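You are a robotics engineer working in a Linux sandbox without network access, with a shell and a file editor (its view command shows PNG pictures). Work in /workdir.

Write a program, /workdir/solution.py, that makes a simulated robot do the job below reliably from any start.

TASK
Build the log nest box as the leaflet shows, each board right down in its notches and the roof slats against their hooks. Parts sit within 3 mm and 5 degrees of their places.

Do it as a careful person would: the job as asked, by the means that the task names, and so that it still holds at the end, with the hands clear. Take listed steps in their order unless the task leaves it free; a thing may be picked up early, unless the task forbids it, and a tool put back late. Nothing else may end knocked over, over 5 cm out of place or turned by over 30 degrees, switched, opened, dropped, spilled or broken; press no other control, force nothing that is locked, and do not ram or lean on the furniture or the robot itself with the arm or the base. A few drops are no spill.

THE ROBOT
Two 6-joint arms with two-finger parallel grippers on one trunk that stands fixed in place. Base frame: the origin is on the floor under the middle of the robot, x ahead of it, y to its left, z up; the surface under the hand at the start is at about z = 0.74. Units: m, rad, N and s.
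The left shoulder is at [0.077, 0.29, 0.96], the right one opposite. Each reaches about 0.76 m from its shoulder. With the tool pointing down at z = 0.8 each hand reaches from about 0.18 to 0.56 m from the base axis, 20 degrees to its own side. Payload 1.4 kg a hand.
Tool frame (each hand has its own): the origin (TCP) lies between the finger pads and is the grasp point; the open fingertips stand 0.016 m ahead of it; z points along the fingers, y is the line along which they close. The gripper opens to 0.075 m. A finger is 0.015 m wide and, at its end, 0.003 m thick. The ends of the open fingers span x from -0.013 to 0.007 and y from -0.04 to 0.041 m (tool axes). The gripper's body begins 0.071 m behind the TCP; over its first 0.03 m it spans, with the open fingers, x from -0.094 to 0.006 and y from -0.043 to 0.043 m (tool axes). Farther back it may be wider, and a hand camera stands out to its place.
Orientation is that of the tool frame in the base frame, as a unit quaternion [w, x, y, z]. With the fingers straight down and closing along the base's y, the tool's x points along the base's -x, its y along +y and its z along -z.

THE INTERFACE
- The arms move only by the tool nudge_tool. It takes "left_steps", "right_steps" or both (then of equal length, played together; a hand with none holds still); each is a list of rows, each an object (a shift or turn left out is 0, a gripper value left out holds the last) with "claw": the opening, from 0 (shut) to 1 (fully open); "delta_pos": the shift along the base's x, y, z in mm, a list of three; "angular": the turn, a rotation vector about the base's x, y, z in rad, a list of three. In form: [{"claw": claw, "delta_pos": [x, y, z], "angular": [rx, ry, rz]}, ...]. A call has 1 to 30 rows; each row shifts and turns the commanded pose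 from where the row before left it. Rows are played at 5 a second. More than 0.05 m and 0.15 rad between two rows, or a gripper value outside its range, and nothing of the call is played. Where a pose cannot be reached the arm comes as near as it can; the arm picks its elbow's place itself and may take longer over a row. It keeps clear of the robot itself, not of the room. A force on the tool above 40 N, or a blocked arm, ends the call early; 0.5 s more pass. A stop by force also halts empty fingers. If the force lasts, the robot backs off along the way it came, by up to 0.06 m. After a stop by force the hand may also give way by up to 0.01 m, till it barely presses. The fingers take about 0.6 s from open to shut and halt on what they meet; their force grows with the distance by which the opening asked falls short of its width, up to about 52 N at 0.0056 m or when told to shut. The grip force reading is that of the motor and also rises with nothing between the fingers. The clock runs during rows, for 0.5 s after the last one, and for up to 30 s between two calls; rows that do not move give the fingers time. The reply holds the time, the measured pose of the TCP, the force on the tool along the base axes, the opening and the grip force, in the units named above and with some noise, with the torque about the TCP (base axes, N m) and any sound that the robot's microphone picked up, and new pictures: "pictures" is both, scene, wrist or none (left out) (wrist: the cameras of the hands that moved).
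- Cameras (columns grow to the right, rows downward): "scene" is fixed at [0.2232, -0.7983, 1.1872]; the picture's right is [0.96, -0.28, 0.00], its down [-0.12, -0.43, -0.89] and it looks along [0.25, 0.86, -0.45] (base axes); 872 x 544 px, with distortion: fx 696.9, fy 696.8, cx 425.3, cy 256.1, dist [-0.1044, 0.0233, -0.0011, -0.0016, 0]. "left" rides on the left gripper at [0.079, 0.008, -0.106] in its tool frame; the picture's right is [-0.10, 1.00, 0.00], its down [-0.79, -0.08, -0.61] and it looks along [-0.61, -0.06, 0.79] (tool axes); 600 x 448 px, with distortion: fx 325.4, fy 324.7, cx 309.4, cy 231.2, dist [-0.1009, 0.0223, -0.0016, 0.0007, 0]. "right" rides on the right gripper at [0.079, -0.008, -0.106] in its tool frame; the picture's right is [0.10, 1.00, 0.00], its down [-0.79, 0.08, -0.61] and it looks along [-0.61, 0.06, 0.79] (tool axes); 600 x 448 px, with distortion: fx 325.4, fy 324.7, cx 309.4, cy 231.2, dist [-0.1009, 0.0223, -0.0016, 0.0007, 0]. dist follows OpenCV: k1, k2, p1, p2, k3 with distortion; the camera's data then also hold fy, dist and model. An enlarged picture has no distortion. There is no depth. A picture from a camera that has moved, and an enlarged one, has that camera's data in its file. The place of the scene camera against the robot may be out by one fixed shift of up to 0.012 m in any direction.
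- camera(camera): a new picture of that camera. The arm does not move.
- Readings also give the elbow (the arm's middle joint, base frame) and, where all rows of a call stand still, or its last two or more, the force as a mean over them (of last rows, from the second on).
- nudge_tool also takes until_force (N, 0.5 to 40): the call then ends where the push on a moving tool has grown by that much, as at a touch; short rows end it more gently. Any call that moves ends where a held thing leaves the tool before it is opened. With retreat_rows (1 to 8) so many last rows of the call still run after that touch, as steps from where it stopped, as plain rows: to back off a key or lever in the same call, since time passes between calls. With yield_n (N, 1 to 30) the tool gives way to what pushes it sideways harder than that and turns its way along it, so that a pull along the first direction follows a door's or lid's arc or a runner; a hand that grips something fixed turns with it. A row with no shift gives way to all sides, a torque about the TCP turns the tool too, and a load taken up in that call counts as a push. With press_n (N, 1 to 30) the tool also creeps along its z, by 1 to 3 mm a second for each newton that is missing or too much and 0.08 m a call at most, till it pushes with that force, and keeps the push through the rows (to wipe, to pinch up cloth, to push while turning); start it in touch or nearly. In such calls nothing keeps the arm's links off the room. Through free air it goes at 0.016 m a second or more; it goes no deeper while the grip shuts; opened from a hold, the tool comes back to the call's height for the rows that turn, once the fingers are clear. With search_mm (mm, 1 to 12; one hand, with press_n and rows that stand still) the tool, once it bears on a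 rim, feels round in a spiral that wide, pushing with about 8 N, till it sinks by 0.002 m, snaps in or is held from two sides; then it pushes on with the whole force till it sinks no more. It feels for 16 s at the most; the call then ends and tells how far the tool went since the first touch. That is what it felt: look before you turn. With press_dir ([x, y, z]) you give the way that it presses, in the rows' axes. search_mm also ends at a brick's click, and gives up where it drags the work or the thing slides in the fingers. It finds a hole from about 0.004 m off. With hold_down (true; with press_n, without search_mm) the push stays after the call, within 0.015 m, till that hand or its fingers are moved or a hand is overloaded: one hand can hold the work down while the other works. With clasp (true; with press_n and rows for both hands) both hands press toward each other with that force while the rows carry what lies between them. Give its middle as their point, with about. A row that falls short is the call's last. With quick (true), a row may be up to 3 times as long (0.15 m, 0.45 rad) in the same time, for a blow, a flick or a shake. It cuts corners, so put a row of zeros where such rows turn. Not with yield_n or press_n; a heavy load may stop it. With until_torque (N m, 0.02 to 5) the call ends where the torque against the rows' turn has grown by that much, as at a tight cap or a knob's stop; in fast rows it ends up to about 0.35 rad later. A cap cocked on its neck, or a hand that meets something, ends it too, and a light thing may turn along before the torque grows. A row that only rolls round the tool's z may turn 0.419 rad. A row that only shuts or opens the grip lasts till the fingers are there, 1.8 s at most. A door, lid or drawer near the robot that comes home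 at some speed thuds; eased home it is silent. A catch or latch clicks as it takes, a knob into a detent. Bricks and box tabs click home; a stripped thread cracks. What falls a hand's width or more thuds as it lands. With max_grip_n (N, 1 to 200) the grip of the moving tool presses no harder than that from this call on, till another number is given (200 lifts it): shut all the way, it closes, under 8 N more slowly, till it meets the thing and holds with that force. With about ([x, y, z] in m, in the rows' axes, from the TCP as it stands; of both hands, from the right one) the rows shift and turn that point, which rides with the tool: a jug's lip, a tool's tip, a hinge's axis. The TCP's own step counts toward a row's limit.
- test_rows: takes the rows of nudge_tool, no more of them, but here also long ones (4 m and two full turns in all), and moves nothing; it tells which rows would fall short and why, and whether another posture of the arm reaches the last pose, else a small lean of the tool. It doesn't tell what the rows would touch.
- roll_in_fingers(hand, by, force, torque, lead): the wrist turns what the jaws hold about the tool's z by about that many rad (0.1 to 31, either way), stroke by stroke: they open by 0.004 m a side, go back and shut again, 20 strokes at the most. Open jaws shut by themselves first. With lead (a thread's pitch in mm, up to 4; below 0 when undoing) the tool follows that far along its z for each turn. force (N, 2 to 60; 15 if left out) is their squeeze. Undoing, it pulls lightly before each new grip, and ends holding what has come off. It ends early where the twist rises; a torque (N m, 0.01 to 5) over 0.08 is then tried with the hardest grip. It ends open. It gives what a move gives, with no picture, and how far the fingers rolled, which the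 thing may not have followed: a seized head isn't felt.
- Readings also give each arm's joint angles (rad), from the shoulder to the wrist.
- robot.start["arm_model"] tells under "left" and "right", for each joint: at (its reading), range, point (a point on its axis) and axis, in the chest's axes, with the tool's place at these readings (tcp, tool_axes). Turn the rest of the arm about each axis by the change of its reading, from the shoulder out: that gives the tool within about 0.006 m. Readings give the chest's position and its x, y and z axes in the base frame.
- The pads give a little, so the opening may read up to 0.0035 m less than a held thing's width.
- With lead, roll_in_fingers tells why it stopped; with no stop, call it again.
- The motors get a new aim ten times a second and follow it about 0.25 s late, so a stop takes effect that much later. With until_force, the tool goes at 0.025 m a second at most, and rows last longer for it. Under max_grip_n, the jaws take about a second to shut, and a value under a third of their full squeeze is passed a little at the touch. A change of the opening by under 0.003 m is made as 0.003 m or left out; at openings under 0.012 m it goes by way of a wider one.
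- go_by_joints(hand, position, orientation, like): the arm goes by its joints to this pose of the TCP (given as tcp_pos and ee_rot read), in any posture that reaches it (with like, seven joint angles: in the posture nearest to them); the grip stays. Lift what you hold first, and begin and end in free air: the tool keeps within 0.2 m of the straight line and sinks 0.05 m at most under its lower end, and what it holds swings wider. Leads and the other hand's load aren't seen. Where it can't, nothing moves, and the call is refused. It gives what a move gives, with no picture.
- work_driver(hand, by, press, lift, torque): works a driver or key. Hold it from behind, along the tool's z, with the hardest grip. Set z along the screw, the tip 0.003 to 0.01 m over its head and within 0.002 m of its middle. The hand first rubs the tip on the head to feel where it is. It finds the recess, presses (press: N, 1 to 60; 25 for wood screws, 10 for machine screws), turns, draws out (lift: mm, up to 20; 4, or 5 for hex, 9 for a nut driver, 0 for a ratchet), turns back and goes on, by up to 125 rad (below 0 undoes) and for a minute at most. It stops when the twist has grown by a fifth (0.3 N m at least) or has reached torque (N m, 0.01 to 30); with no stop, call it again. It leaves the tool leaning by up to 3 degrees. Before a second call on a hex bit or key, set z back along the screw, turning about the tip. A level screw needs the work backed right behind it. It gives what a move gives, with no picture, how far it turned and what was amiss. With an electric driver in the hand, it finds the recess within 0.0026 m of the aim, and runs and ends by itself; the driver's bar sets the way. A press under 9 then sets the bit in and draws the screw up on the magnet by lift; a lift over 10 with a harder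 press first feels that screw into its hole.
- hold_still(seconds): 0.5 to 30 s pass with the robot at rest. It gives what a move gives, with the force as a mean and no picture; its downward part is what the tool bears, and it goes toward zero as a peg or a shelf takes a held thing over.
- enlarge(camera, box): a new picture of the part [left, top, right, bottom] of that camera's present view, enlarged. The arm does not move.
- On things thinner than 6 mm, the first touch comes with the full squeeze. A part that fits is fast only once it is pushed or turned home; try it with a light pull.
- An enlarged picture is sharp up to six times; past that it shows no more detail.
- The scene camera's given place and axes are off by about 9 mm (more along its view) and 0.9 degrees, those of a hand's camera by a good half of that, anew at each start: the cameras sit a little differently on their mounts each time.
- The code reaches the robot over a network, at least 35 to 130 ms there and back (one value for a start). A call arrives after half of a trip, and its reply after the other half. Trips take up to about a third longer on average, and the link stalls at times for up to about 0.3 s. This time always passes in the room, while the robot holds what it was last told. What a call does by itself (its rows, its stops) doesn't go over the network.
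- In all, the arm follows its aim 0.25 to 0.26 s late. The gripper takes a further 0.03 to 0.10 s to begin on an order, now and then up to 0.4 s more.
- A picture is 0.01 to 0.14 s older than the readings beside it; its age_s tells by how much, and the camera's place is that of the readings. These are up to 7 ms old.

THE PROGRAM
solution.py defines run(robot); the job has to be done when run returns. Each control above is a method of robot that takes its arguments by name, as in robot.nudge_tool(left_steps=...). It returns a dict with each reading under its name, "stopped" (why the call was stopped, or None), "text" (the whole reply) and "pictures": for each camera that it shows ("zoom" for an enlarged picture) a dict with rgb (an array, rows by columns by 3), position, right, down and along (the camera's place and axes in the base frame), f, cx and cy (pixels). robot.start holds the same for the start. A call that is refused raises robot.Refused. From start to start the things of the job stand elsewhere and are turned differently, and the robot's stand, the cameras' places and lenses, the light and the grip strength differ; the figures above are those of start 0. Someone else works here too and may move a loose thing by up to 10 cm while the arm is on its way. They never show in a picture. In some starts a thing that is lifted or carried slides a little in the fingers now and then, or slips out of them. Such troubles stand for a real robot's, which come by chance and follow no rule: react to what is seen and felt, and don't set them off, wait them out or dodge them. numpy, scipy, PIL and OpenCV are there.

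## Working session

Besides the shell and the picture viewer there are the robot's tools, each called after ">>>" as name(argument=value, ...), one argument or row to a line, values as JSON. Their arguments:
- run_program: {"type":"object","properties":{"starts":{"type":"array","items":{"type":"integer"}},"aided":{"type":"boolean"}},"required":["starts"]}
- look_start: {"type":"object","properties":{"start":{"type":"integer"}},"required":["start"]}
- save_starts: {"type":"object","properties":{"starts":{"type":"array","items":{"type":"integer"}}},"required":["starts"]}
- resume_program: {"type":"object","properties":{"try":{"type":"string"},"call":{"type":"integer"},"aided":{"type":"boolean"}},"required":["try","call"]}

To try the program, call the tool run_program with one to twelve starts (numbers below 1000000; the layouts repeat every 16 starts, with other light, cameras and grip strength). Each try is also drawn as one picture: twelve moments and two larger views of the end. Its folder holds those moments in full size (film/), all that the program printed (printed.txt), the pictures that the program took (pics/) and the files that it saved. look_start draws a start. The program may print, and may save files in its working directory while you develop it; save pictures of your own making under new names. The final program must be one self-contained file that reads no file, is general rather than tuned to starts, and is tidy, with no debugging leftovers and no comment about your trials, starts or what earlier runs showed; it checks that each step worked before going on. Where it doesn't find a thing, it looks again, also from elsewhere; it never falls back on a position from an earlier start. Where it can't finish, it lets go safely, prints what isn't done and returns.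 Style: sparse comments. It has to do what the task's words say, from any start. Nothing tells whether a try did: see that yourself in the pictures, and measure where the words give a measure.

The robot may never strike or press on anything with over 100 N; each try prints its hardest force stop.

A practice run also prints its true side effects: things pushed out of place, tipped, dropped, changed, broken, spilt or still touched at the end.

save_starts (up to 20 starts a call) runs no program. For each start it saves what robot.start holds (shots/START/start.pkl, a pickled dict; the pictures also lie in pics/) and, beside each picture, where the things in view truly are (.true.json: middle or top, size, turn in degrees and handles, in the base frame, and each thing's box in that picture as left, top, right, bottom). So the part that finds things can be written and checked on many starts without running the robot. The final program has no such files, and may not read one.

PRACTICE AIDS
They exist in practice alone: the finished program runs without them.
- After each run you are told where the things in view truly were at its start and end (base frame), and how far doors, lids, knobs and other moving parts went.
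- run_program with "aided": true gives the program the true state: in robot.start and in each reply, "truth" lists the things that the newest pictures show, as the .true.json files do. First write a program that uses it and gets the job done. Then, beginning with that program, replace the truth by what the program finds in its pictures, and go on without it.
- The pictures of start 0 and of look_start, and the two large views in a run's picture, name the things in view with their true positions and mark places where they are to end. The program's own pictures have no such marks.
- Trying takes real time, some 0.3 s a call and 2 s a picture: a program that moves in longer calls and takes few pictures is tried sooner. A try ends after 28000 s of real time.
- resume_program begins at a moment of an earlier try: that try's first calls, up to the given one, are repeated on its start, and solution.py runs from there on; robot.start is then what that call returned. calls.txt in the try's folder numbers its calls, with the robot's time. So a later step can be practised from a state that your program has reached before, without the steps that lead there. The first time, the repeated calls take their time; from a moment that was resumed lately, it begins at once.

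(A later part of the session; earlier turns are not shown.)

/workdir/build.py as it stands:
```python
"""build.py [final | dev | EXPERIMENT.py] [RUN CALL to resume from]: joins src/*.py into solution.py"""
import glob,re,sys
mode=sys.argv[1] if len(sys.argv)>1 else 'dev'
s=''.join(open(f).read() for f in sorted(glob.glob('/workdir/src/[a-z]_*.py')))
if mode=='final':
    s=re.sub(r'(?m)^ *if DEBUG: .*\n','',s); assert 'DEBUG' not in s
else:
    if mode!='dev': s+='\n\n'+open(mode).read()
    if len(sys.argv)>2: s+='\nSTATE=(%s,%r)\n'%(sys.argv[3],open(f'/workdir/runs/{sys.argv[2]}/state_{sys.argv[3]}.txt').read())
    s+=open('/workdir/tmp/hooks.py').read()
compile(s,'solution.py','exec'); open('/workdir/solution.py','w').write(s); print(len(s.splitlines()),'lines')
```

```bash
cd /workdir && cat tmp/hooks.py; cat tmp/keep.sh; cat tmp/ed.py; cat tmp/n.py
```

```text
import pickle, time, traceback
np.set_printoptions(precision=2, suppress=True, linewidth=170)
NOTES, VERBOSE = [], False


def fmt(T):
    return '(%.1f %.1f %.1f | %.1f tilt %.1f)' % (*(T[:3, 3] * 1000), heading(T) / DEG, math.acos(min(1, abs(T[2, 2]))) / DEG)


def DEBUG(*a):
    NOTES.append(' '.join(str(fmt(x) if isinstance(x, np.ndarray) and x.shape == (4, 4) else '%.2f' % x if isinstance(x, float) else x) for x in a))
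    FILE.write('%3d %s\n' % (FIRST + len(CALLS), NOTES[-1])); FILE.flush()


def bare(r):
    return {**r, 'pictures': {k: {a: b for a, b in p.items() if a != 'rgb'} for k, p in r.get('pictures', {}).items()}}


CALLS = []


class Recorder:
    def __init__(self, robot):
        self.robot, self.start, self.Refused = robot, robot.start, robot.Refused

    def __getattr__(self, name):
        def call(**k):
            t = time.time()
            try:
                r = getattr(self.robot, name)(**k)
            except self.Refused as e:
                CALLS.append((name, k, str(e), time.time() - t)); DEBUG('REFUSED', str(e)[:200])
                raise
            CALLS.append((name, k, bare(r), time.time() - t))
            if name == 'nudge_tool' and 'out of reach' in r['text']: DEBUG('REACH', r['text'].split('out of reach')[1][35:130].split('\n')[0])
            if r.get('stopped'): DEBUG('STOPPED', r['stopped'], r['text'][:200].replace('\n', ' '))
            return r
        return call


import io, base64, zlib
FIRST = 0


def named():
    return {k: v for k, v in globals().items() if isinstance(v, (Shape, type))}


class Packer(pickle.Pickler):
    def persistent_id(self, obj):
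        if isinstance(obj, Recorder): return 'robot'
        if isinstance(obj, (Shape, type)): return next((k for k, v in named().items() if v is obj), None)


def unpack(text, robot):
    u = pickle.Unpickler(io.BytesIO(zlib.decompress(base64.b64decode(text))))
    u.persistent_load = lambda k: robot if k == 'robot' else globals()[k]
    return u.load()


def snapshot(bench):
    f = io.BytesIO(); Packer(f).dump(bench)
    open('state_%d.txt' % (FIRST + len(CALLS)), 'wb').write(base64.b64encode(zlib.compress(f.getvalue())))


plain_step = Builder.step
Builder.step = lambda self: (snapshot(self.bench), plain_step(self))[1]
inner_run = run
if 'STATE' in globals():
    FIRST = STATE[0]

    def inner_run(robot):
        global Bench
        bench, real = unpack(STATE[1], robot), Bench
        Bench = lambda robot: bench
        builder = Builder(robot)
        Bench = real
        resumed(builder) if "resumed" in globals() else builder.build()
        builder.wind_up()


def run(robot):
    global FILE
    FILE = open('notes.txt', 'w')
    t = time.time()
    try:
        inner_run(Recorder(robot))
    except Exception:
        print(traceback.format_exc()[-900:]); DEBUG(traceback.format_exc())
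    finally:
        print('calls %d, real %.0f s, in calls %.0f s' % (len(CALLS), time.time() - t, sum(c[3] for c in CALLS)))
        pickle.dump((robot.start, CALLS), open('log.pkl', 'wb'))
# copies the pictures of runs to where they last
for d in /workdir/runs/$1*; do k=/workdir/keep/$(basename $d); mkdir -p $k; cp $d/pics/*_zoom.png $k/; done; du -sh /workdir/keep
def sub(f,a,b,n=1):
    f='/workdir/src/'+f; s=open(f).read(); assert s.count(a)>=1,(f,a); open(f,'w').write(s.replace(a,b) if n==0 else s.replace(a,b,n))
def cut(f,a,b,new):
    f='/workdir/src/'+f; s=open(f).read(); i=s.index(a); j=s.index(b,i) if b else len(s); open(f,'w').write(s[:i]+new+s[j:])
"""n.py RUN [FIRST [LAST]] : compact notes"""
import re,sys
lo=int(sys.argv[2]) if len(sys.argv)>2 else 0; hi=int(sys.argv[3]) if len(sys.argv)>3 else 1e9
for l in open(f'/workdir/runs/{sys.argv[1]}/notes.txt'):
    m=re.match(r' *(\d+) ',l)
    if m and not lo<=int(m[1])<=hi or 'found' in l and m and int(m[1])<21: continue
    l=re.sub(r'(-?\d+\.\d)\d+',r'\1',re.sub(' +',' ',l.strip())); l=re.sub(r'(\d)\.0?(?=[ \]\)])',r'\1',l).replace('[ ','[').replace(' ]',']').replace('wall ','').replace(' tilt ',' t').replace('roof ','')
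    print(l[:170])
```

```bash
cd /workdir && python build.py dev && cat tmp/ev.py tmp/ep.py tmp/st.py tmp/rp.py tmp/t43.py tmp/dev.py tmp/sq.py
```

```text
1954 lines
"""ev.py [patch code] : in-hand errors against the truth, in tool axes"""
exec(open('/workdir/tmp/ep.py').read())
import multiprocessing as mp
for a in sys.argv[1:]: exec(a)
def one(job):
    out=[]
    def hook(J,arm,v,i,truth):
        if arm.held and arm.held.shape is not FLOOR and J.floor and norm(arm.held.T[:2,3]-J.floor.T[:2,3])<.1:
            e=error(J,arm.held,truth)
            if e is not None:
                R=arm.held.T[:3,:3]; R=R*np.sign([R[:,0]@arm.T[:3,0],R[:,1]@arm.T[:3,1],R[2,2]])
                out.append((job[0],i,arm.held.shape.name,min(len(out),3),e@R/MM))
    return out,episode(*job,hook)
jobs=[(r,n) for r in ('025_start33','025_start34','025_start35','025_start38') for n in states(r) if not(r[-2:]=='35' and n>258)]
res=mp.Pool(2).map(one,jobs); rows=[o for r,_ in res for o in r]; pickle.dump(rows,open('/workdir/tmp/ev.pkl','wb'))
print(sum(bool(m) for _,m in res),'of',len(res),'cut short')
for name in ('wall board','gable','roof slat'):
    for k in range(4):
        E=np.array([r[4] for r in rows if r[2]==name and r[3]==k])
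        if len(E): print(name,['hover','entry','down','peck'][k],len(E),'mean',E.mean(0),'sd',E.std(0),'max',abs(E).max(0))
"""episode(run, n, hook): replays one step from a snapshot with the present src"""
exec(open('/workdir/tmp/st.py').read())
load=functools.lru_cache(None)(load)
def states(run): return sorted(int(f.split('_')[-1][:-4]) for f in glob.glob(f'/workdir/runs/{run}/state_*'))
find_route=lambda arm,goal,*a:[goal]
plain_view,plain_look=Arm.view,Bench.look
def episode(run,n,hook,J=None):
    d,start,calls=load(run); J=J or state(run,n); at=[n]; f=Fake(start); last=[None]
    def kind(i):
        if i>=len(calls): raise EOFError
        c=calls[i]
        if c[0]=='enlarge': return 'look'
        rows=next(v for k,v in c[1].items() if 'steps' in k)
        return 'grip' if len(rows)==1 and 'claw' in rows[0] and norm(rows[0]['delta_pos'])<1e-6 else 'move'
    def advance():
        c=calls[at[0]]; arm=J.arms['right_steps' in c[1]]; arm.gap=c[2][arm.side+'_finger_gap']; arm.sense(arm.reading(c[2])); arm.command=arm.read; at[0]+=1
    def play(s,poses,gap=None,**k):
        while kind(at[0])=='move': advance()
    def grip(s,gap,**k):
        play(s,[])
        if kind(at[0])!='grip': raise EOFError
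        advance()
    def view(s):
        play(s,[])
        if kind(at[0])!='look' or calls[at[0]][1]['camera']!=s.side: raise EOFError
        s.robot=f; f.pic=picture(d,calls,at[0]); at[0]+=1; last[0]=plain_view(s); return last[0]
    def look(arm,*a,**k):
        r=Bench.look(J.bench,arm,*a,**k); hook(J,arm,last[0],at[0],calls[at[0]-1][2].get('truth')); return r
    Arm.play,Arm.grip,Arm.view,J.look=play,grip,view,look
    try: J.step()
    except EOFError: return 'diverged at %d'%at[0]
    except Slipped as e: return str(e)
def centre(p): return apply(p.T,(p.shape.low+p.shape.high)/2)
def error(J,p,truth):
    fl=[np.array(t['centre']) for t in truth if 'floor' in t['name']]; c=[np.array(t['centre']) for t in truth if p.shape.name in t['name']]
    if not fl or not c or not J.floor: return None
    e=min((centre(p)-centre(J.floor)-(k-fl[0]) for k in c),key=norm)
    return e if norm(e)<.012 else None
exec(open('/workdir/tmp/dev.py').read())
import io,base64,zlib
class Recorder: pass
exec(open('/workdir/tmp/hooks.py').read().split('FIRST = 0')[1].split('def snapshot')[0])
def state(run,n):
    st=load(run)[1]
    if 'arm_model' not in st or 'left' not in st['pictures']: st=load('023_start33')[1]
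    J=Builder(Fake(st)); J.bench=B=unpack(open(f'/workdir/runs/{run}/state_{n}.txt').read(),None); J.arms,J.belief,J.look=B.arms,B.belief,B.look; return J
"""rp(run, upto, hook): replays a run with its own solution.py, giving the namespace and the views"""
import glob,os
exec(open('/workdir/tmp/dev.py').read())
def rp(run,want,code=None,verbose=False):
    src=code or open(f'/workdir/runs/{run}/solution.py').read(); G={}
    exec(compile(src.split('\nimport pickle, time, traceback')[0],'sol','exec'),G)
    r=Replay(run); out={}
    G['DEBUG']=(lambda *a:show(r.i,*a)) if verbose else (lambda *a:None); G['VERBOSE']=verbose==2; G['CALLS']=[(0,0,{'text':''})]
    look,view=G['Bench'].look,G['Arm'].view
    def v(s): G['LAST']=view(s); return G['LAST']
    def l(s,arm,*a,**k):
        x=look(s,arm,*a,**k); G['BENCH']=s
        if r.i-1 in want: out[r.i-1]=want[r.i-1](G,s,G['LAST'])
        if r.i>max(want): raise EOFError
        return x
    G['Bench'].look,G['Arm'].view=l,v
    try: G['run'](r)
    except EOFError: pass
    return out
def crop(box=None,sc=3,wire=False):
    def f(G,B,v):
        globals()['Edges']=G['Edges']; im=draw(v,B.parts,sc,wire)
        return im if box is None else im[int(box[1]*sc):int(box[3]*sc),int(box[0]*sc):int(box[2]*sc)]
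    return f
if __name__=='__main__' and sys.argv[0].endswith('rp.py'):
    box=eval(sys.argv[2]);sc=float(sys.argv[3]);o=rp(sys.argv[1],{int(a):crop(box,sc) for a in sys.argv[5:]});mont(list(o.values()),int(sys.argv[4]))
exec(open('/workdir/tmp/dev.py').read())
def surveyed(run_,cb=None,n=10):
    d,start,calls=load(run_); f=Fake(start); J=Builder(f); B=J.bench; k=0
    for i,c in enumerate(calls):
        if c[0]=='enlarge':
            f.pic=picture(d,calls,i); arm=B.arms[c[1]['camera']=='right']; B.look(arm,True,True); k+=1
            if cb: cb(k,B,View(f.pic,arm.camera,arm.hand.shape))
            if k==n: break
        elif isinstance(c[2],dict):
            for arm in B.arms: arm.sense(arm.reading(c[2]))
    B.prune()
    return J
if __name__=='__main__':
    ims=[]
    for r in sys.argv[1:]:
        J=surveyed(r,lambda k,B,v:ims.append(draw(v,B.parts,1.5)) if k in (4,8) else 0)
        show(r,[s.name for s in J.bench.missing()])
        for p in J.bench.parts:
            if p.T[0,3]>.52 or p.shape is RIDGE: show(p.shape.name,p.T,p.trust)
    mont(ims,2)
import glob,pickle,json,time,sys
DEBUG=None;VERBOSE=False
for f in sorted(glob.glob('/workdir/src/[a-y]_*.py')): exec(compile(open(f).read(),f,'exec'))
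np.set_printoptions(precision=2,suppress=True,linewidth=170)
def draw(view,bodies,sc=2,wire=False,gamma=.7):
    im=cv2.resize((255*(view.rgb[...,::-1]/255.)**gamma).astype(np.uint8),None,fx=sc,fy=sc,interpolation=cv2.INTER_CUBIC)
    if not bodies: return im
    e=Edges(view,list(bodies))
    if len(e.owner):
        px=view.project(e.points())[0]
        e.match(3); m,b=e.residuals(1.0)
        for p,bb in zip(px,b):
            cv2.circle(im,tuple(np.round(((p+.5)*sc-.5)*16).astype(int)),int(1.1*16),(0,255,0) if bb>.3 else (255,0,255),-1,cv2.LINE_AA,4)
    for b in bodies if wire else []:
        px,d=view.project(apply(b.T,b.shape.edges))
        for (a,c),dd in zip(px,d):
            if dd.min()>.01: cv2.line(im,tuple(np.round(((a+.5)*sc-.5)*16).astype(int)),tuple(np.round(((c+.5)*sc-.5)*16).astype(int)),(255,255,0),1,cv2.LINE_AA,4)
    return im
def mont(ims,nc,out='/workdir/tmp/a.png',maxw=1800):
    h=max(i.shape[0] for i in ims); w=max(i.shape[1] for i in ims); nr=(len(ims)+nc-1)//nc
    M=np.zeros((nr*h,nc*w,3),np.uint8)
    for k,i in enumerate(ims): M[k//nc*h:k//nc*h+i.shape[0],k%nc*w:k%nc*w+i.shape[1]]=i
    if M.shape[1]>maxw: M=cv2.resize(M,None,fx=maxw/M.shape[1],fy=maxw/M.shape[1],interpolation=cv2.INTER_AREA)
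    cv2.imwrite(out,M)
def tcp(r,h):
    e=r[h+'_ee_rot']; return pose(r[h+'_tcp_pos'],Rotation.from_quat([*e[1:],e[0]]).as_matrix())
def fmt(T): return '(%.1f %.1f %.1f | %.1f tilt %.1f)'%(*(T[:3,3]*1000),heading(T)/DEG,math.acos(min(1,abs(T[2,2])))/DEG)
def show(*a): print(*[fmt(x) if isinstance(x,np.ndarray) and x.shape==(4,4) else '%.2f'%x if isinstance(x,float) else x for x in a])
def load(run):
    d=f'/workdir/runs/{run}'; start,calls=pickle.load(open(d+'/log.pkl','rb'))
    return d,start,calls
def picture(d,calls,i):
    p=dict(calls[i][2]['pictures']['zoom']); p['rgb']=cv2.imread(sorted(glob.glob(d+'/pics/*_zoom.png') or glob.glob(d.replace('runs','keep')+'/*_zoom.png'),key=lambda f:int(f.split('/')[-1].split('_')[0]))[sum(c[0]=='enlarge' for c in calls[:i])])[...,::-1].copy(); return p
class Fake:
    Refused=ValueError
    def __init__(s,start): s.start=start
    def enlarge(s,**k): return {'pictures':{'zoom':s.pic}}
class Replay:
    """plays back a run's replies, whatever is asked"""
    Refused=ValueError
    def __init__(s,run): s.d,s.start,s.calls=load(run); s.i=0
    def __getattr__(s,name):
        def call(**k):
            if s.i>=len(s.calls): raise EOFError
            c=s.calls[s.i]; assert c[0]==name,(s.i,c[0],name)
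            r=dict(c[2])
            if name=='enlarge': r['pictures']={'zoom':picture(s.d,s.calls,s.i)}
            s.i+=1; return r
        return call
import re,sys,glob,numpy as np
B=[];A=[];P=[]
for f in sorted(glob.glob(f'/workdir/runs/{sys.argv[1]}*/notes.txt')):
    if 'start35' in f and sys.argv[1]=='023': continue
    sq=None;n=0;kind=''
    for l in open(f):
        v=lambda:np.array(re.search(r'\[([^\]]*)\]',l)[1].split(),float)
        if 'choose' in l: kind=l.split()[-3]
        if 'entry' in l: n=0
        if 'down [' in l: n+=1
        if 'square' in l: sq=v()
        if 'placed' in l:
            P.append((kind,n))
            if sq is not None: B.append(sq[:2]);A.append(v()[:2])
            sq=None
B,A=np.array(B),np.array(A); u=B/np.linalg.norm(B,axis=1,keepdims=True)
print(len(B),'of',len(P),'before',np.linalg.norm(B,axis=1).mean().round(2),'after along',(A*u).sum(1).mean().round(2),(A*u).sum(1).std().round(2))
for k in ('board','gable','slat','ridge'): print(k,np.bincount([n for a,n in P if a==k]))
```

>>> run_program(
  starts=[40,41,42,43,44,45,46,47,35],
  aided=true,
)

```text
start 40: the program ran to its end; ended at 2289 s after 1037 calls; force stops 0; side effects: none; picture: runs/026_start40/film.png
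truly, at the start (base frame, m): nest box floor middle [0.433, 0.222, 0.767], turned 109.0 degrees; notched wall board middle [0.297, 0.367, 0.77], turned 13.0 degrees; notched wall board middle [0.465, 0.405, 0.77], turned 13.0 degrees; notched wall board middle [0.287, 0.411, 0.77], turned 13.0 degrees; notched wall board middle [0.455, 0.449, 0.77], turned 13.0 degrees; notched wall board middle [0.277, 0.455, 0.77], turned 13.0 degrees; notched wall board middle [0.445, 0.493, 0.77], turned 13.0 degrees; notched wall board middle [0.267, 0.499, 0.77], turned 13.0 degrees; notched wall board middle [0.435, 0.537, 0.77], turned 13.0 degrees; notched wall board middle [0.258, 0.543, 0.77], turned 13.0 degrees; notched wall board middle [0.425, 0.581, 0.77], turned 13.0 degrees; entrance gable middle [0.414, -0.14, 0.781], turned 13.0 degrees; plain gable middle [0.578, -0.103, 0.781], turned 13.0 degrees; green roof slat middle [0.376, 0.026, 0.757], turned -77.0 degrees; green roof slat middle [0.541, 0.063, 0.757], turned -77.0 degrees; green roof slat middle [0.393, -0.052, 0.757], turned -77.0 degrees
truly, at the end (base frame, m): nest box floor middle [0.433, 0.223, 0.767], turned 109.0 degrees; notched wall board middle [0.449, 0.173, 0.785], turned 18.0 degrees; notched wall board middle [0.416, 0.272, 0.785], turned 18.0 degrees; notched wall board middle [0.383, 0.206, 0.805], turned -71.0 degrees; notched wall board middle [0.481, 0.239, 0.805], turned -71.0 degrees; notched wall board middle [0.449, 0.173, 0.825], turned 19.0 degrees; notched wall board middle [0.415, 0.271, 0.825], turned 19.0 degrees; notched wall board middle [0.383, 0.206, 0.845], turned -71.0 degrees; notched wall board middle [0.481, 0.239, 0.845], turned -71.0 degrees; notched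 wall board middle [0.449, 0.173, 0.865], turned 19.0 degrees; notched wall board middle [0.415, 0.271, 0.865], turned 19.0 degrees; entrance gable middle [0.383, 0.206, 0.896], turned -71.0 degrees; plain gable middle [0.384, 0.111, 0.776], turned 17.0 degrees; green roof slat middle [0.376, 0.026, 0.757], turned -77.0 degrees; green roof slat middle [0.541, 0.063, 0.757], turned -77.0 degrees; green roof slat middle [0.393, -0.052, 0.757], turned -77.0 degrees
a gable slipped out of the left hand
the gable is not where it was
the gable would not go down
no gable was found
no gable was found
no gable was found
no gable was found
no gable was found
no gable was found
no gable was found
no gable was found
no gable was found
no gable was found
no gable was found
no gable was found
no gable was found
no gable was found
Not in place: 1 gable, 4 roof slat, 1 ridge
calls 1037, real 3971 s, in calls 3306 s

start 41: the program ran to its end; ended at 563 s after 372 calls; force stops 0; side effects: none; picture: runs/026_start41/film.png
truly, at the start (base frame, m): nest box floor middle [0.416, -0.029, 0.767], turned -84.0 degrees; notched wall board middle [0.276, 0.132, 0.77], turned 6.0 degrees; notched wall board middle [0.447, 0.151, 0.77], turned 6.0 degrees; notched wall board middle [0.271, 0.176, 0.77], turned 6.0 degrees; notched wall board middle [0.442, 0.195, 0.77], turned 6.0 degrees; notched wall board middle [0.266, 0.221, 0.77], turned 6.0 degrees; notched wall board middle [0.437, 0.24, 0.77], turned 6.0 degrees; notched wall board middle [0.261, 0.266, 0.77], turned 6.0 degrees; notched wall board middle [0.432, 0.285, 0.77], turned 6.0 degrees; notched wall board middle [0.256, 0.311, 0.77], turned 6.0 degrees; notched wall board middle [0.427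, 0.33, 0.77], turned 6.0 degrees; entrance gable middle [0.336, -0.385, 0.781], turned 6.0 degrees; plain gable middle [0.503, -0.366, 0.781], turned 6.0 degrees; green roof slat middle [0.316, -0.216, 0.757], turned -84.0 degrees; green roof slat middle [0.485, -0.197, 0.757], turned -84.0 degrees; green roof slat middle [0.324, -0.326, 0.757], turned -94.0 degrees
truly, at the end (base frame, m): nest box floor middle [0.416, -0.029, 0.767], turned -84.0 degrees; notched wall board middle [0.423, -0.082, 0.825], turned 6.0 degrees; notched wall board middle [0.422, -0.081, 0.785], turned 6.0 degrees; notched wall board middle [0.424, -0.082, 0.864], turned -174.0 degrees; notched wall board middle [0.411, 0.022, 0.785], turned 6.0 degrees; notched wall board middle [0.365, -0.036, 0.805], turned -84.0 degrees; notched wall board middle [0.468, -0.024, 0.805], turned -84.0 degrees; notched wall board middle [0.411, 0.022, 0.825], turned 6.0 degrees; notched wall board middle [0.366, -0.036, 0.845], turned -83.0 degrees; notched wall board middle [0.412, 0.021, 0.864], turned 6.0 degrees; notched wall board middle [0.469, -0.024, 0.845], turned -84.0 degrees; entrance gable middle [0.366, -0.036, 0.896], turned 96.0 degrees; plain gable middle [0.469, -0.025, 0.896], turned 96.0 degrees; green roof slat middle [0.425, -0.088, 0.895], turned -84.0 degrees; green roof slat middle [0.412, 0.028, 0.895], turned 96.0 degrees; green roof slat middle [0.421, -0.057, 0.917], turned -84.0 degrees
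the ridge would not go down
The nest box is built.
calls 372, real 1342 s, in calls 1213 s

start 42: the program ran to its end; ended at 551 s after 346 calls; force stops 0; side effects: none; picture: runs/026_start42/film.png
truly, at the start (base frame, m): nest box floor middle [0.43, -0.06, 0.767], turned 5.0 degrees; notched wall board middle [0.307, 0.154, 0.77], turned 1.0 degrees; notched wall board middle [0.553, 0.101, 0.77], turned -6.0 degrees; notched wall board middle [0.306, 0.199, 0.77], turned 1.0 degrees; notched wall board middle [0.478, 0.201, 0.77], turned 1.0 degrees; notched wall board middle [0.306, 0.244, 0.77], turned 1.0 degrees; notched wall board middle [0.478, 0.246, 0.77], turned 1.0 degrees; notched wall board middle [0.306, 0.289, 0.77], turned 1.0 degrees; notched wall board middle [0.478, 0.291, 0.77], turned 1.0 degrees; notched wall board middle [0.305, 0.334, 0.77], turned 1.0 degrees; notched wall board middle [0.477, 0.336, 0.77], turned 1.0 degrees; entrance gable middle [0.314, -0.366, 0.781], turned 1.0 degrees; plain gable middle [0.482, -0.364, 0.781], turned 1.0 degrees; green roof slat middle [0.311, -0.196, 0.757], turned -89.0 degrees; green roof slat middle [0.48, -0.209, 0.757], turned -93.0 degrees; green roof slat middle [0.312, -0.276, 0.757], turned -89.0 degrees
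truly, at the end (base frame, m): nest box floor middle [0.416, -0.039, 0.767], turned 89.0 degrees; notched wall board middle [0.417, 0.013, 0.785], turned -1.0 degrees; notched wall board middle [0.415, -0.091, 0.785], turned -1.0 degrees; notched wall board middle [0.364, -0.038, 0.805], turned -91.0 degrees; notched wall board middle [0.468, -0.04, 0.805], turned -91.0 degrees; notched wall board middle [0.417, 0.013, 0.825], turned -1.0 degrees; notched wall board middle [0.416, -0.091, 0.825], turned -1.0 degrees; notched wall board middle [0.364, -0.039, 0.845], turned -91.0 degrees; notched wall board middle [0.468, -0.04, 0.845], turned -91.0 degrees; notched wall board middle [0.417, 0.012, 0.864], turned -1.0 degrees; notched wall board middle [0.416, -0.092, 0.864], turned -1.0 degrees; entrance gable middle [0.365, -0.04, 0.896], turned 89.0 degrees; plain gable middle [0.469, -0.041, 0.896], turned 89.0 degrees; green roof slat middle [0.419, -0.013, 0.917], turned -91.0 degrees; green roof slat middle [0.416, -0.098, 0.895], turned -91.0 degrees; green roof slat middle [0.417, 0.018, 0.895], turned -91.0 degrees
no clear way for the left hand
The nest box is built.
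calls 346, real 1284 s, in calls 1105 s

start 43: the program ran to its end; ended at 809 s after 522 calls; force stops 0; side effects: none; picture: runs/026_start43/film.png
truly, at the start (base frame, m): nest box floor middle [0.476, -0.09, 0.767], turned -121.0 degrees; notched wall board middle [0.391, 0.119, 0.77], turned -7.0 degrees; notched wall board middle [0.562, 0.098, 0.77], turned -7.0 degrees; notched wall board middle [0.397, 0.164, 0.77], turned -7.0 degrees; notched wall board middle [0.568, 0.143, 0.77], turned -7.0 degrees; notched wall board middle [0.402, 0.209, 0.77], turned -7.0 degrees; notched wall board middle [0.573, 0.188, 0.77], turned -7.0 degrees; notched wall board middle [0.408, 0.253, 0.77], turned -7.0 degrees; notched wall board middle [0.578, 0.233, 0.77], turned -7.0 degrees; notched wall board middle [0.413, 0.298, 0.77], turned -7.0 degrees; notched wall board middle [0.584, 0.277, 0.77], turned -7.0 degrees; entrance gable middle [0.331, -0.397, 0.781], turned -7.0 degrees; plain gable middle [0.498, -0.417, 0.781], turned -7.0 degrees; green roof slat middle [0.35, -0.228, 0.757], turned -97.0 degrees; green roof slat middle [0.519, -0.249, 0.757], turned -97.0 degrees; green roof slat middle [0.341, -0.308, 0.757], turned -97.0 degrees
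truly, at the end (base frame, m): nest box floor middle [0.474, -0.086, 0.767], turned -120.0 degrees; notched wall board middle [0.518, -0.112, 0.805], turned 60.0 degrees; notched wall board middle [0.499, -0.041, 0.785], turned -30.0 degrees; notched wall board middle [0.428, -0.06, 0.805], turned -120.0 degrees; notched wall board middle [0.448, -0.131, 0.785], turned -30.0 degrees; notched wall board middle [0.428, -0.061, 0.845], turned -119.0 degrees; notched wall board middle [0.448, -0.131, 0.825], turned -29.0 degrees; notched wall board middle [0.519, -0.111, 0.845], turned 61.0 degrees; notched wall board middle [0.499, -0.041, 0.825], turned -29.0 degrees; notched wall board middle [0.448, -0.131, 0.864], turned -29.0 degrees; notched wall board middle [0.499, -0.04, 0.864], turned -29.0 degrees; entrance gable middle [0.52, -0.111, 0.896], turned 61.0 degrees; plain gable middle [0.428, -0.06, 0.896], turned -119.0 degrees; green roof slat middle [0.444, -0.136, 0.895], turned -119.0 degrees; green roof slat middle [0.503, -0.035, 0.895], turned 61.0 degrees; green roof slat middle [0.488, -0.063, 0.917], turned -119.0 degrees
a wall board slipped out of the left hand
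the wall board would not go down
the gable would not go down
the gable would not go down
the gable would not go down
the gable would not go down
a roof slat slipped out of the right hand
The nest box is built.
calls 522, real 2158 s, in calls 1993 s

start 44: the program ran to its end; ended at 660 s after 409 calls; force stops 0; side effects: none; picture: runs/026_start44/film.png
truly, at the start (base frame, m): nest box floor middle [0.454, -0.105, 0.767], turned -101.0 degrees; notched wall board middle [0.37, 0.09, 0.77], turned -11.0 degrees; notched wall board middle [0.539, 0.056, 0.77], turned -11.0 degrees; notched wall board middle [0.379, 0.134, 0.77], turned -11.0 degrees; notched wall board middle [0.548, 0.1, 0.77], turned -11.0 degrees; notched wall board middle [0.388, 0.178, 0.77], turned -11.0 degrees; notched wall board middle [0.557, 0.144, 0.77], turned -11.0 degrees; notched wall board middle [0.397, 0.223, 0.77], turned -11.0 degrees; notched wall board middle [0.565, 0.188, 0.77], turned -11.0 degrees; notched wall board middle [0.406, 0.267, 0.77], turned -11.0 degrees; notched wall board middle [0.574, 0.233, 0.77], turned -11.0 degrees; entrance gable middle [0.269, -0.42, 0.781], turned -11.0 degrees; plain gable middle [0.434, -0.453, 0.781], turned -11.0 degrees; green roof slat middle [0.302, -0.253, 0.757], turned -101.0 degrees; green roof slat middle [0.468, -0.287, 0.757], turned -101.0 degrees; green roof slat middle [0.286, -0.331, 0.757], turned -101.0 degrees
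truly, at the end (base frame, m): nest box floor middle [0.455, -0.105, 0.767], turned -101.0 degrees; notched wall board middle [0.506, -0.116, 0.805], turned 78.0 degrees; notched wall board middle [0.465, -0.054, 0.785], turned -11.0 degrees; notched wall board middle [0.507, -0.116, 0.845], turned 78.0 degrees; notched wall board middle [0.405, -0.095, 0.805], turned -101.0 degrees; notched wall board middle [0.445, -0.156, 0.785], turned -11.0 degrees; notched wall board middle [0.466, -0.054, 0.825], turned -12.0 degrees; notched wall board middle [0.445, -0.156, 0.825], turned -12.0 degrees; notched wall board middle [0.405, -0.095, 0.845], turned -102.0 degrees; notched wall board middle [0.446, -0.156, 0.864], turned 169.0 degrees; notched wall board middle [0.467, -0.054, 0.864], turned -11.0 degrees; entrance gable middle [0.405, -0.095, 0.896], turned 79.0 degrees; plain gable middle [0.507, -0.116, 0.896], turned 78.0 degrees; green roof slat middle [0.468, -0.048, 0.895], turned 79.0 degrees; green roof slat middle [0.446, -0.163, 0.895], turned -101.0 degrees; green roof slat middle [0.46, -0.079, 0.917], turned -101.0 degrees
the wall board or the house is not where it should be
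the wall board would not go down
a roof slat slipped out of the right hand
a ridge slipped out of the right hand
a ridge slipped out of the right hand
The nest box is built.
calls 409, real 1479 s, in calls 1333 s

start 45: the program ran to its end; ended at 646 s after 406 calls; force stops 0; side effects: none; picture: runs/026_start45/film.png
truly, at the start (base frame, m): nest box floor middle [0.437, -0.154, 0.767], turned 81.0 degrees; notched wall board middle [0.385, 0.058, 0.77], turned -15.0 degrees; notched wall board middle [0.551, 0.013, 0.77], turned -15.0 degrees; notched wall board middle [0.397, 0.102, 0.77], turned -15.0 degrees; notched wall board middle [0.563, 0.057, 0.77], turned -15.0 degrees; notched wall board middle [0.409, 0.145, 0.77], turned -15.0 degrees; notched wall board middle [0.575, 0.1, 0.77], turned -15.0 degrees; notched wall board middle [0.421, 0.189, 0.77], turned -15.0 degrees; notched wall board middle [0.587, 0.143, 0.77], turned -15.0 degrees; notched wall board middle [0.433, 0.232, 0.77], turned -15.0 degrees; notched wall board middle [0.599, 0.187, 0.77], turned -15.0 degrees; entrance gable middle [0.251, -0.444, 0.781], turned -15.0 degrees; plain gable middle [0.413, -0.488, 0.781], turned -15.0 degrees; green roof slat middle [0.295, -0.28, 0.757], turned -105.0 degrees; green roof slat middle [0.459, -0.324, 0.757], turned -105.0 degrees; green roof slat middle [0.273, -0.357, 0.757], turned -105.0 degrees
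truly, at the end (base frame, m): nest box floor middle [0.456, -0.103, 0.767], turned 75.0 degrees; notched wall board middle [0.506, -0.116, 0.805], turned 75.0 degrees; notched wall board middle [0.442, -0.153, 0.785], turned -15.0 degrees; notched wall board middle [0.506, -0.115, 0.845], turned 75.0 degrees; notched wall board middle [0.47, -0.052, 0.785], turned -15.0 degrees; notched wall board middle [0.406, -0.088, 0.805], turned -105.0 degrees; notched wall board middle [0.442, -0.152, 0.825], turned -15.0 degrees; notched wall board middle [0.47, -0.051, 0.825], turned -15.0 degrees; notched wall board middle [0.406, -0.088, 0.845], turned -105.0 degrees; notched wall board middle [0.443, -0.152, 0.864], turned -15.0 degrees; notched wall board middle [0.47, -0.052, 0.864], turned -15.0 degrees; entrance gable middle [0.406, -0.089, 0.896], turned 75.0 degrees; plain gable middle [0.506, -0.116, 0.896], turned 75.0 degrees; green roof slat middle [0.471, -0.046, 0.895], turned 75.0 degrees; green roof slat middle [0.442, -0.159, 0.895], turned -105.0 degrees; green roof slat middle [0.461, -0.076, 0.917], turned -105.0 degrees
the wall board or the house is not where it should be
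The nest box is built.
calls 406, real 1363 s, in calls 1204 s

start 46: the program ran to its end; ended at 625 s after 401 calls; force stops 0; side effects: none; picture: runs/026_start46/film.png
truly, at the start (base frame, m): nest box floor middle [0.485, 0.046, 0.767], turned -89.0 degrees; notched wall board middle [0.362, 0.22, 0.77], turned 1.0 degrees; notched wall board middle [0.534, 0.222, 0.77], turned 1.0 degrees; notched wall board middle [0.362, 0.265, 0.77], turned 1.0 degrees; notched wall board middle [0.534, 0.267, 0.77], turned 1.0 degrees; notched wall board middle [0.362, 0.31, 0.77], turned 1.0 degrees; notched wall board middle [0.534, 0.312, 0.77], turned 1.0 degrees; notched wall board middle [0.361, 0.355, 0.77], turned 1.0 degrees; notched wall board middle [0.533, 0.357, 0.77], turned 1.0 degrees; notched wall board middle [0.361, 0.4, 0.77], turned 1.0 degrees; notched wall board middle [0.533, 0.402, 0.77], turned 1.0 degrees; entrance gable middle [0.369, -0.3, 0.781], turned 1.0 degrees; plain gable middle [0.537, -0.298, 0.781], turned 1.0 degrees; green roof slat middle [0.367, -0.13, 0.757], turned -89.0 degrees; green roof slat middle [0.537, -0.128, 0.757], turned -89.0 degrees; green roof slat middle [0.368, -0.21, 0.757], turned -89.0 degrees
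truly, at the end (base frame, m): nest box floor middle [0.485, 0.045, 0.767], turned -90.0 degrees; notched wall board middle [0.485, 0.097, 0.785], turned 0.0 degrees; notched wall board middle [0.486, -0.007, 0.785], turned 0.0 degrees; notched wall board middle [0.538, 0.045, 0.805], turned -90.0 degrees; notched wall board middle [0.434, 0.044, 0.805], turned -90.0 degrees; notched wall board middle [0.486, -0.008, 0.825], turned 0.0 degrees; notched wall board middle [0.485, 0.096, 0.825], turned 0.0 degrees; notched wall board middle [0.537, 0.044, 0.845], turned -89.0 degrees; notched wall board middle [0.433, 0.044, 0.845], turned -89.0 degrees; notched wall board middle [0.486, -0.008, 0.865], turned 1.0 degrees; notched wall board middle [0.484, 0.096, 0.865], turned 1.0 degrees; entrance gable middle [0.311, 0.22, 0.781], turned 100.0 degrees; plain gable middle [0.433, 0.044, 0.896], turned 91.0 degrees; green roof slat middle [0.367, -0.13, 0.757], turned -89.0 degrees; green roof slat middle [0.537, -0.128, 0.757], turned -89.0 degrees; green roof slat middle [0.368, -0.21, 0.757], turned -89.0 degrees
the gable would not go down
the gable would not go down
no clear way for the left hand
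Not in place: 1 gable, 4 roof slat, 1 ridge
calls 401, real 1513 s, in calls 1315 s

start 47: the program ran to its end; ended at 130 s after 84 calls; force stops 0; side effects: none; picture: runs/026_start47/film.png
truly, at the start (base frame, m): nest box floor middle [0.462, 0.015, 0.767], turned 100.0 degrees; notched wall board middle [0.331, 0.167, 0.77], turned 15.0 degrees; notched wall board middle [0.497, 0.211, 0.77], turned 15.0 degrees; notched wall board middle [0.32, 0.211, 0.77], turned 15.0 degrees; notched wall board middle [0.486, 0.255, 0.77], turned 15.0 degrees; notched wall board middle [0.308, 0.254, 0.77], turned 15.0 degrees; notched wall board middle [0.474, 0.298, 0.77], turned 15.0 degrees; notched wall board middle [0.297, 0.298, 0.77], turned 15.0 degrees; notched wall board middle [0.463, 0.342, 0.77], turned 15.0 degrees; notched wall board middle [0.285, 0.341, 0.77], turned 15.0 degrees; notched wall board middle [0.451, 0.385, 0.77], turned 15.0 degrees; entrance gable middle [0.466, -0.335, 0.781], turned 15.0 degrees; plain gable middle [0.629, -0.292, 0.781], turned 15.0 degrees; green roof slat middle [0.422, -0.171, 0.757], turned -75.0 degrees; green roof slat middle [0.586, -0.127, 0.757], turned -75.0 degrees; green roof slat middle [0.442, -0.248, 0.757], turned -75.0 degrees
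truly, at the end (base frame, m): nest box floor middle [0.462, 0.015, 0.767], turned 100.0 degrees; notched wall board middle [0.453, 0.066, 0.785], turned 10.0 degrees; notched wall board middle [0.471, -0.037, 0.785], turned 10.0 degrees; notched wall board middle [0.513, 0.024, 0.805], turned -80.0 degrees; notched wall board middle [0.411, 0.005, 0.805], turned -80.0 degrees; notched wall board middle [0.308, 0.254, 0.77], turned 15.0 degrees; notched wall board middle [0.474, 0.298, 0.77], turned 15.0 degrees; notched wall board middle [0.297, 0.298, 0.77], turned 15.0 degrees; notched wall board middle [0.463, 0.342, 0.77], turned 15.0 degrees; notched wall board middle [0.285, 0.341, 0.77], turned 15.0 degrees; notched wall board middle [0.451, 0.385, 0.77], turned 15.0 degrees; entrance gable middle [0.466, -0.335, 0.781], turned 15.0 degrees; plain gable middle [0.629, -0.292, 0.781], turned 15.0 degrees; green roof slat middle [0.422, -0.171, 0.757], turned -75.0 degrees; green roof slat middle [0.586, -0.127, 0.757], turned -75.0 degrees; green roof slat middle [0.442, -0.248, 0.757], turned -75.0 degrees
the wall board or the house is not where it should be
no clear way for the left hand
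no clear way for the left hand
no clear way for the left hand
no clear way for the left hand
no clear way for the left hand
no clear way for the left hand
no clear way for the left hand
no clear way for the left hand
no clear way for the left hand
no clear way for the left hand
no clear way for the left hand
no clear way for the left hand
no clear way for the left hand
no clear way for the left hand
Not in place: 6 wall board, 2 gable, 4 roof slat, 1 ridge
calls 84, real 415 s, in calls 243 s

start 35: the program ran to its end; ended at 619 s after 369 calls; force stops 0; side effects: none; picture: runs/026_start35/film.png
truly, at the start (base frame, m): nest box floor middle [0.39, 0.011, 0.767], turned -92.0 degrees; notched wall board middle [0.257, 0.133, 0.77], turned 2.0 degrees; notched wall board middle [0.541, 0.08, 0.746], turned -85.0 degrees; notched wall board middle [0.255, 0.178, 0.77], turned 2.0 degrees; notched wall board middle [0.427, 0.183, 0.77], turned 2.0 degrees; notched wall board middle [0.254, 0.223, 0.77], turned 2.0 degrees; notched wall board middle [0.426, 0.228, 0.77], turned 2.0 degrees; notched wall board middle [0.253, 0.268, 0.77], turned 2.0 degrees; notched wall board middle [0.425, 0.273, 0.77], turned 2.0 degrees; notched wall board middle [0.252, 0.313, 0.77], turned 2.0 degrees; notched wall board middle [0.424, 0.318, 0.77], turned 2.0 degrees; entrance gable middle [0.273, -0.387, 0.781], turned 2.0 degrees; plain gable middle [0.441, -0.382, 0.781], turned 2.0 degrees; green roof slat middle [0.268, -0.217, 0.757], turned -88.0 degrees; green roof slat middle [0.438, -0.212, 0.757], turned -88.0 degrees; green roof slat middle [0.27, -0.297, 0.757], turned -88.0 degrees
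truly, at the end (base frame, m): nest box floor middle [0.39, 0.011, 0.767], turned -92.0 degrees; notched wall board middle [0.389, -0.042, 0.785], turned 178.0 degrees; notched wall board middle [0.392, 0.062, 0.785], turned 178.0 degrees; notched wall board middle [0.339, 0.012, 0.805], turned -92.0 degrees; notched wall board middle [0.443, 0.009, 0.805], turned -92.0 degrees; notched wall board middle [0.393, 0.062, 0.825], turned -2.0 degrees; notched wall board middle [0.39, -0.042, 0.825], turned -2.0 degrees; notched wall board middle [0.34, 0.011, 0.845], turned -92.0 degrees; notched wall board middle [0.444, 0.008, 0.845], turned -92.0 degrees; notched wall board middle [0.393, 0.061, 0.864], turned -2.0 degrees; notched wall board middle [0.39, -0.043, 0.864], turned -2.0 degrees; entrance gable middle [0.34, 0.011, 0.896], turned 88.0 degrees; plain gable middle [0.444, 0.008, 0.896], turned 88.0 degrees; green roof slat middle [0.392, 0.067, 0.895], turned 88.0 degrees; green roof slat middle [0.39, -0.049, 0.895], turned -92.0 degrees; green roof slat middle [0.392, 0.036, 0.917], turned -92.0 degrees
The nest box is built.
calls 369, real 1359 s, in calls 1224 s
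```

```bash
cd /workdir && sh tmp/keep.sh 026; df -h /workdir | tail -1; python tmp/n.py 026_start47 20; 
```

```text
746M	/workdir/keep
/dev/vda        252G  4.1G   78G   5% /
20 survey
20 sites 380 (475.2 18.1 749.7 | 101.3 t0.1) 45.5 (475.2 18.1 749.7 | 101.3 t0.1) 45.5
20 choose board 0 0.2
23 take left board (506.7 214.8 769.8 | 15.8 t0.6) tool (488.4 209.7 782.3 | -163.9 t20) moved [0.1 -0 -0]
26 gap 11.4 [-0.8 -0.1 -0.6] [0 -0 0.1]
31 entry True True off [-1.5 0.2 29.3]
33 down [1.1 -0.3 -0.3] [0.2 -0.2 0.1] play [0 0]
33 square [-1.5 0.3 -0]
37 placed [-0.2 0 0.1] [0.1 0.1 0] 0 (475.2 17.9 749.7 | 101.2 t0.2)
37 choose board 0 0.0
39 take left board (341.2 168.2 769.8 | 15.7 t0) tool (325.5 163.8 782.8 | -164.2 t10) moved [-0.1 0 0]
41 gap 11.4 [1.3 -0.7 1.3] [0 0.4 0.1]
46 entry True True off [-0.8 3.2 28.1]
48 down [0.2 -0.3 0] [-0.3 -0 -0] play [0 0]
51 placed [0.5 -0.4 0] [-0.1 -0 -0.1] 0 (475.4 18 749.7 | 101.3 t0.2)
51 choose board 1 0.3
53 take left board (494.3 258.4 769.9 | -164.2 t0.3) tool (476 253.1 782.5 | -164.3 t20.1) moved [-0 0 0]
55 gap 11.4 [0.3 1.5 0.1] [-0.2 0.2 -0.1]
60 refind board (524.9 30.1 829.7 | -79 t0.3) 17.7 43.1
60 refind board (523 39.2 831.6 | -79.3 t4.5) 20 37.3
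60 entry False True off [-2.2 -1.1 23.5]
60 TROUBLE the board or the house is not where it should be
64 entry True True off [0.9 -0.2 28.3]
66 down [-0.6 0.3 2.6] [-0 -0.2 -0.1] play [-0.1 -0.1]
69 placed [0.3 -0.3 2.1] [0 0.2 0.3] 0 (475.6 18.3 749.6 | 101.4 t0.2)
69 choose board 1 2.8
71 take left board (328.7 211.6 769.9 | -164.2 t0.1) tool (339.2 214.6 782.4 | -164.2 t20.1) moved [0 0 0]
73 gap 11.4 [0.2 0.7 0.4] [-0.2 0.1 -0]
78 entry True True off [-2.2 1.3 29.7]
80 down [0.6 0.5 1.3] [-0.1 0.1 -0] play [0.1 0.1]
80 square [1.1 0.6 -0]
84 placed [-0.6 -0 1.3] [-0.4 0.4 -0.1] 0 (475.7 17.6 749.7 | 101.3 t0.2)
84 choose board 2 0.7
84 TROUBLE no clear way for the left hand
84 choose board 2 2.5
84 TROUBLE no clear way for the left hand
84 choose board 2 0.8
84 TROUBLE no clear way for the left hand
84 choose board 2 2.6
84 TROUBLE no clear way for the left hand
84 choose board 2 0.8
84 TROUBLE no clear way for the left hand
84 choose board 2 2.6
84 TROUBLE no clear way for the left hand
84 choose board 2 3.6
84 TROUBLE no clear way for the left hand
84 choose board 2 0.9
84 TROUBLE no clear way for the left hand
84 choose board 2 6.8
84 TROUBLE no clear way for the left hand
84 choose board 2 7.4
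84 TROUBLE no clear way for the left hand
84 choose board 2 7.4
84 TROUBLE no clear way for the left hand
84 choose board 2 7.4
84 TROUBLE no clear way for the left hand
84 choose board 2 7.4
84 TROUBLE no clear way for the left hand
84 choose board 2 7.4
84 TROUBLE no clear way for the left hand
```

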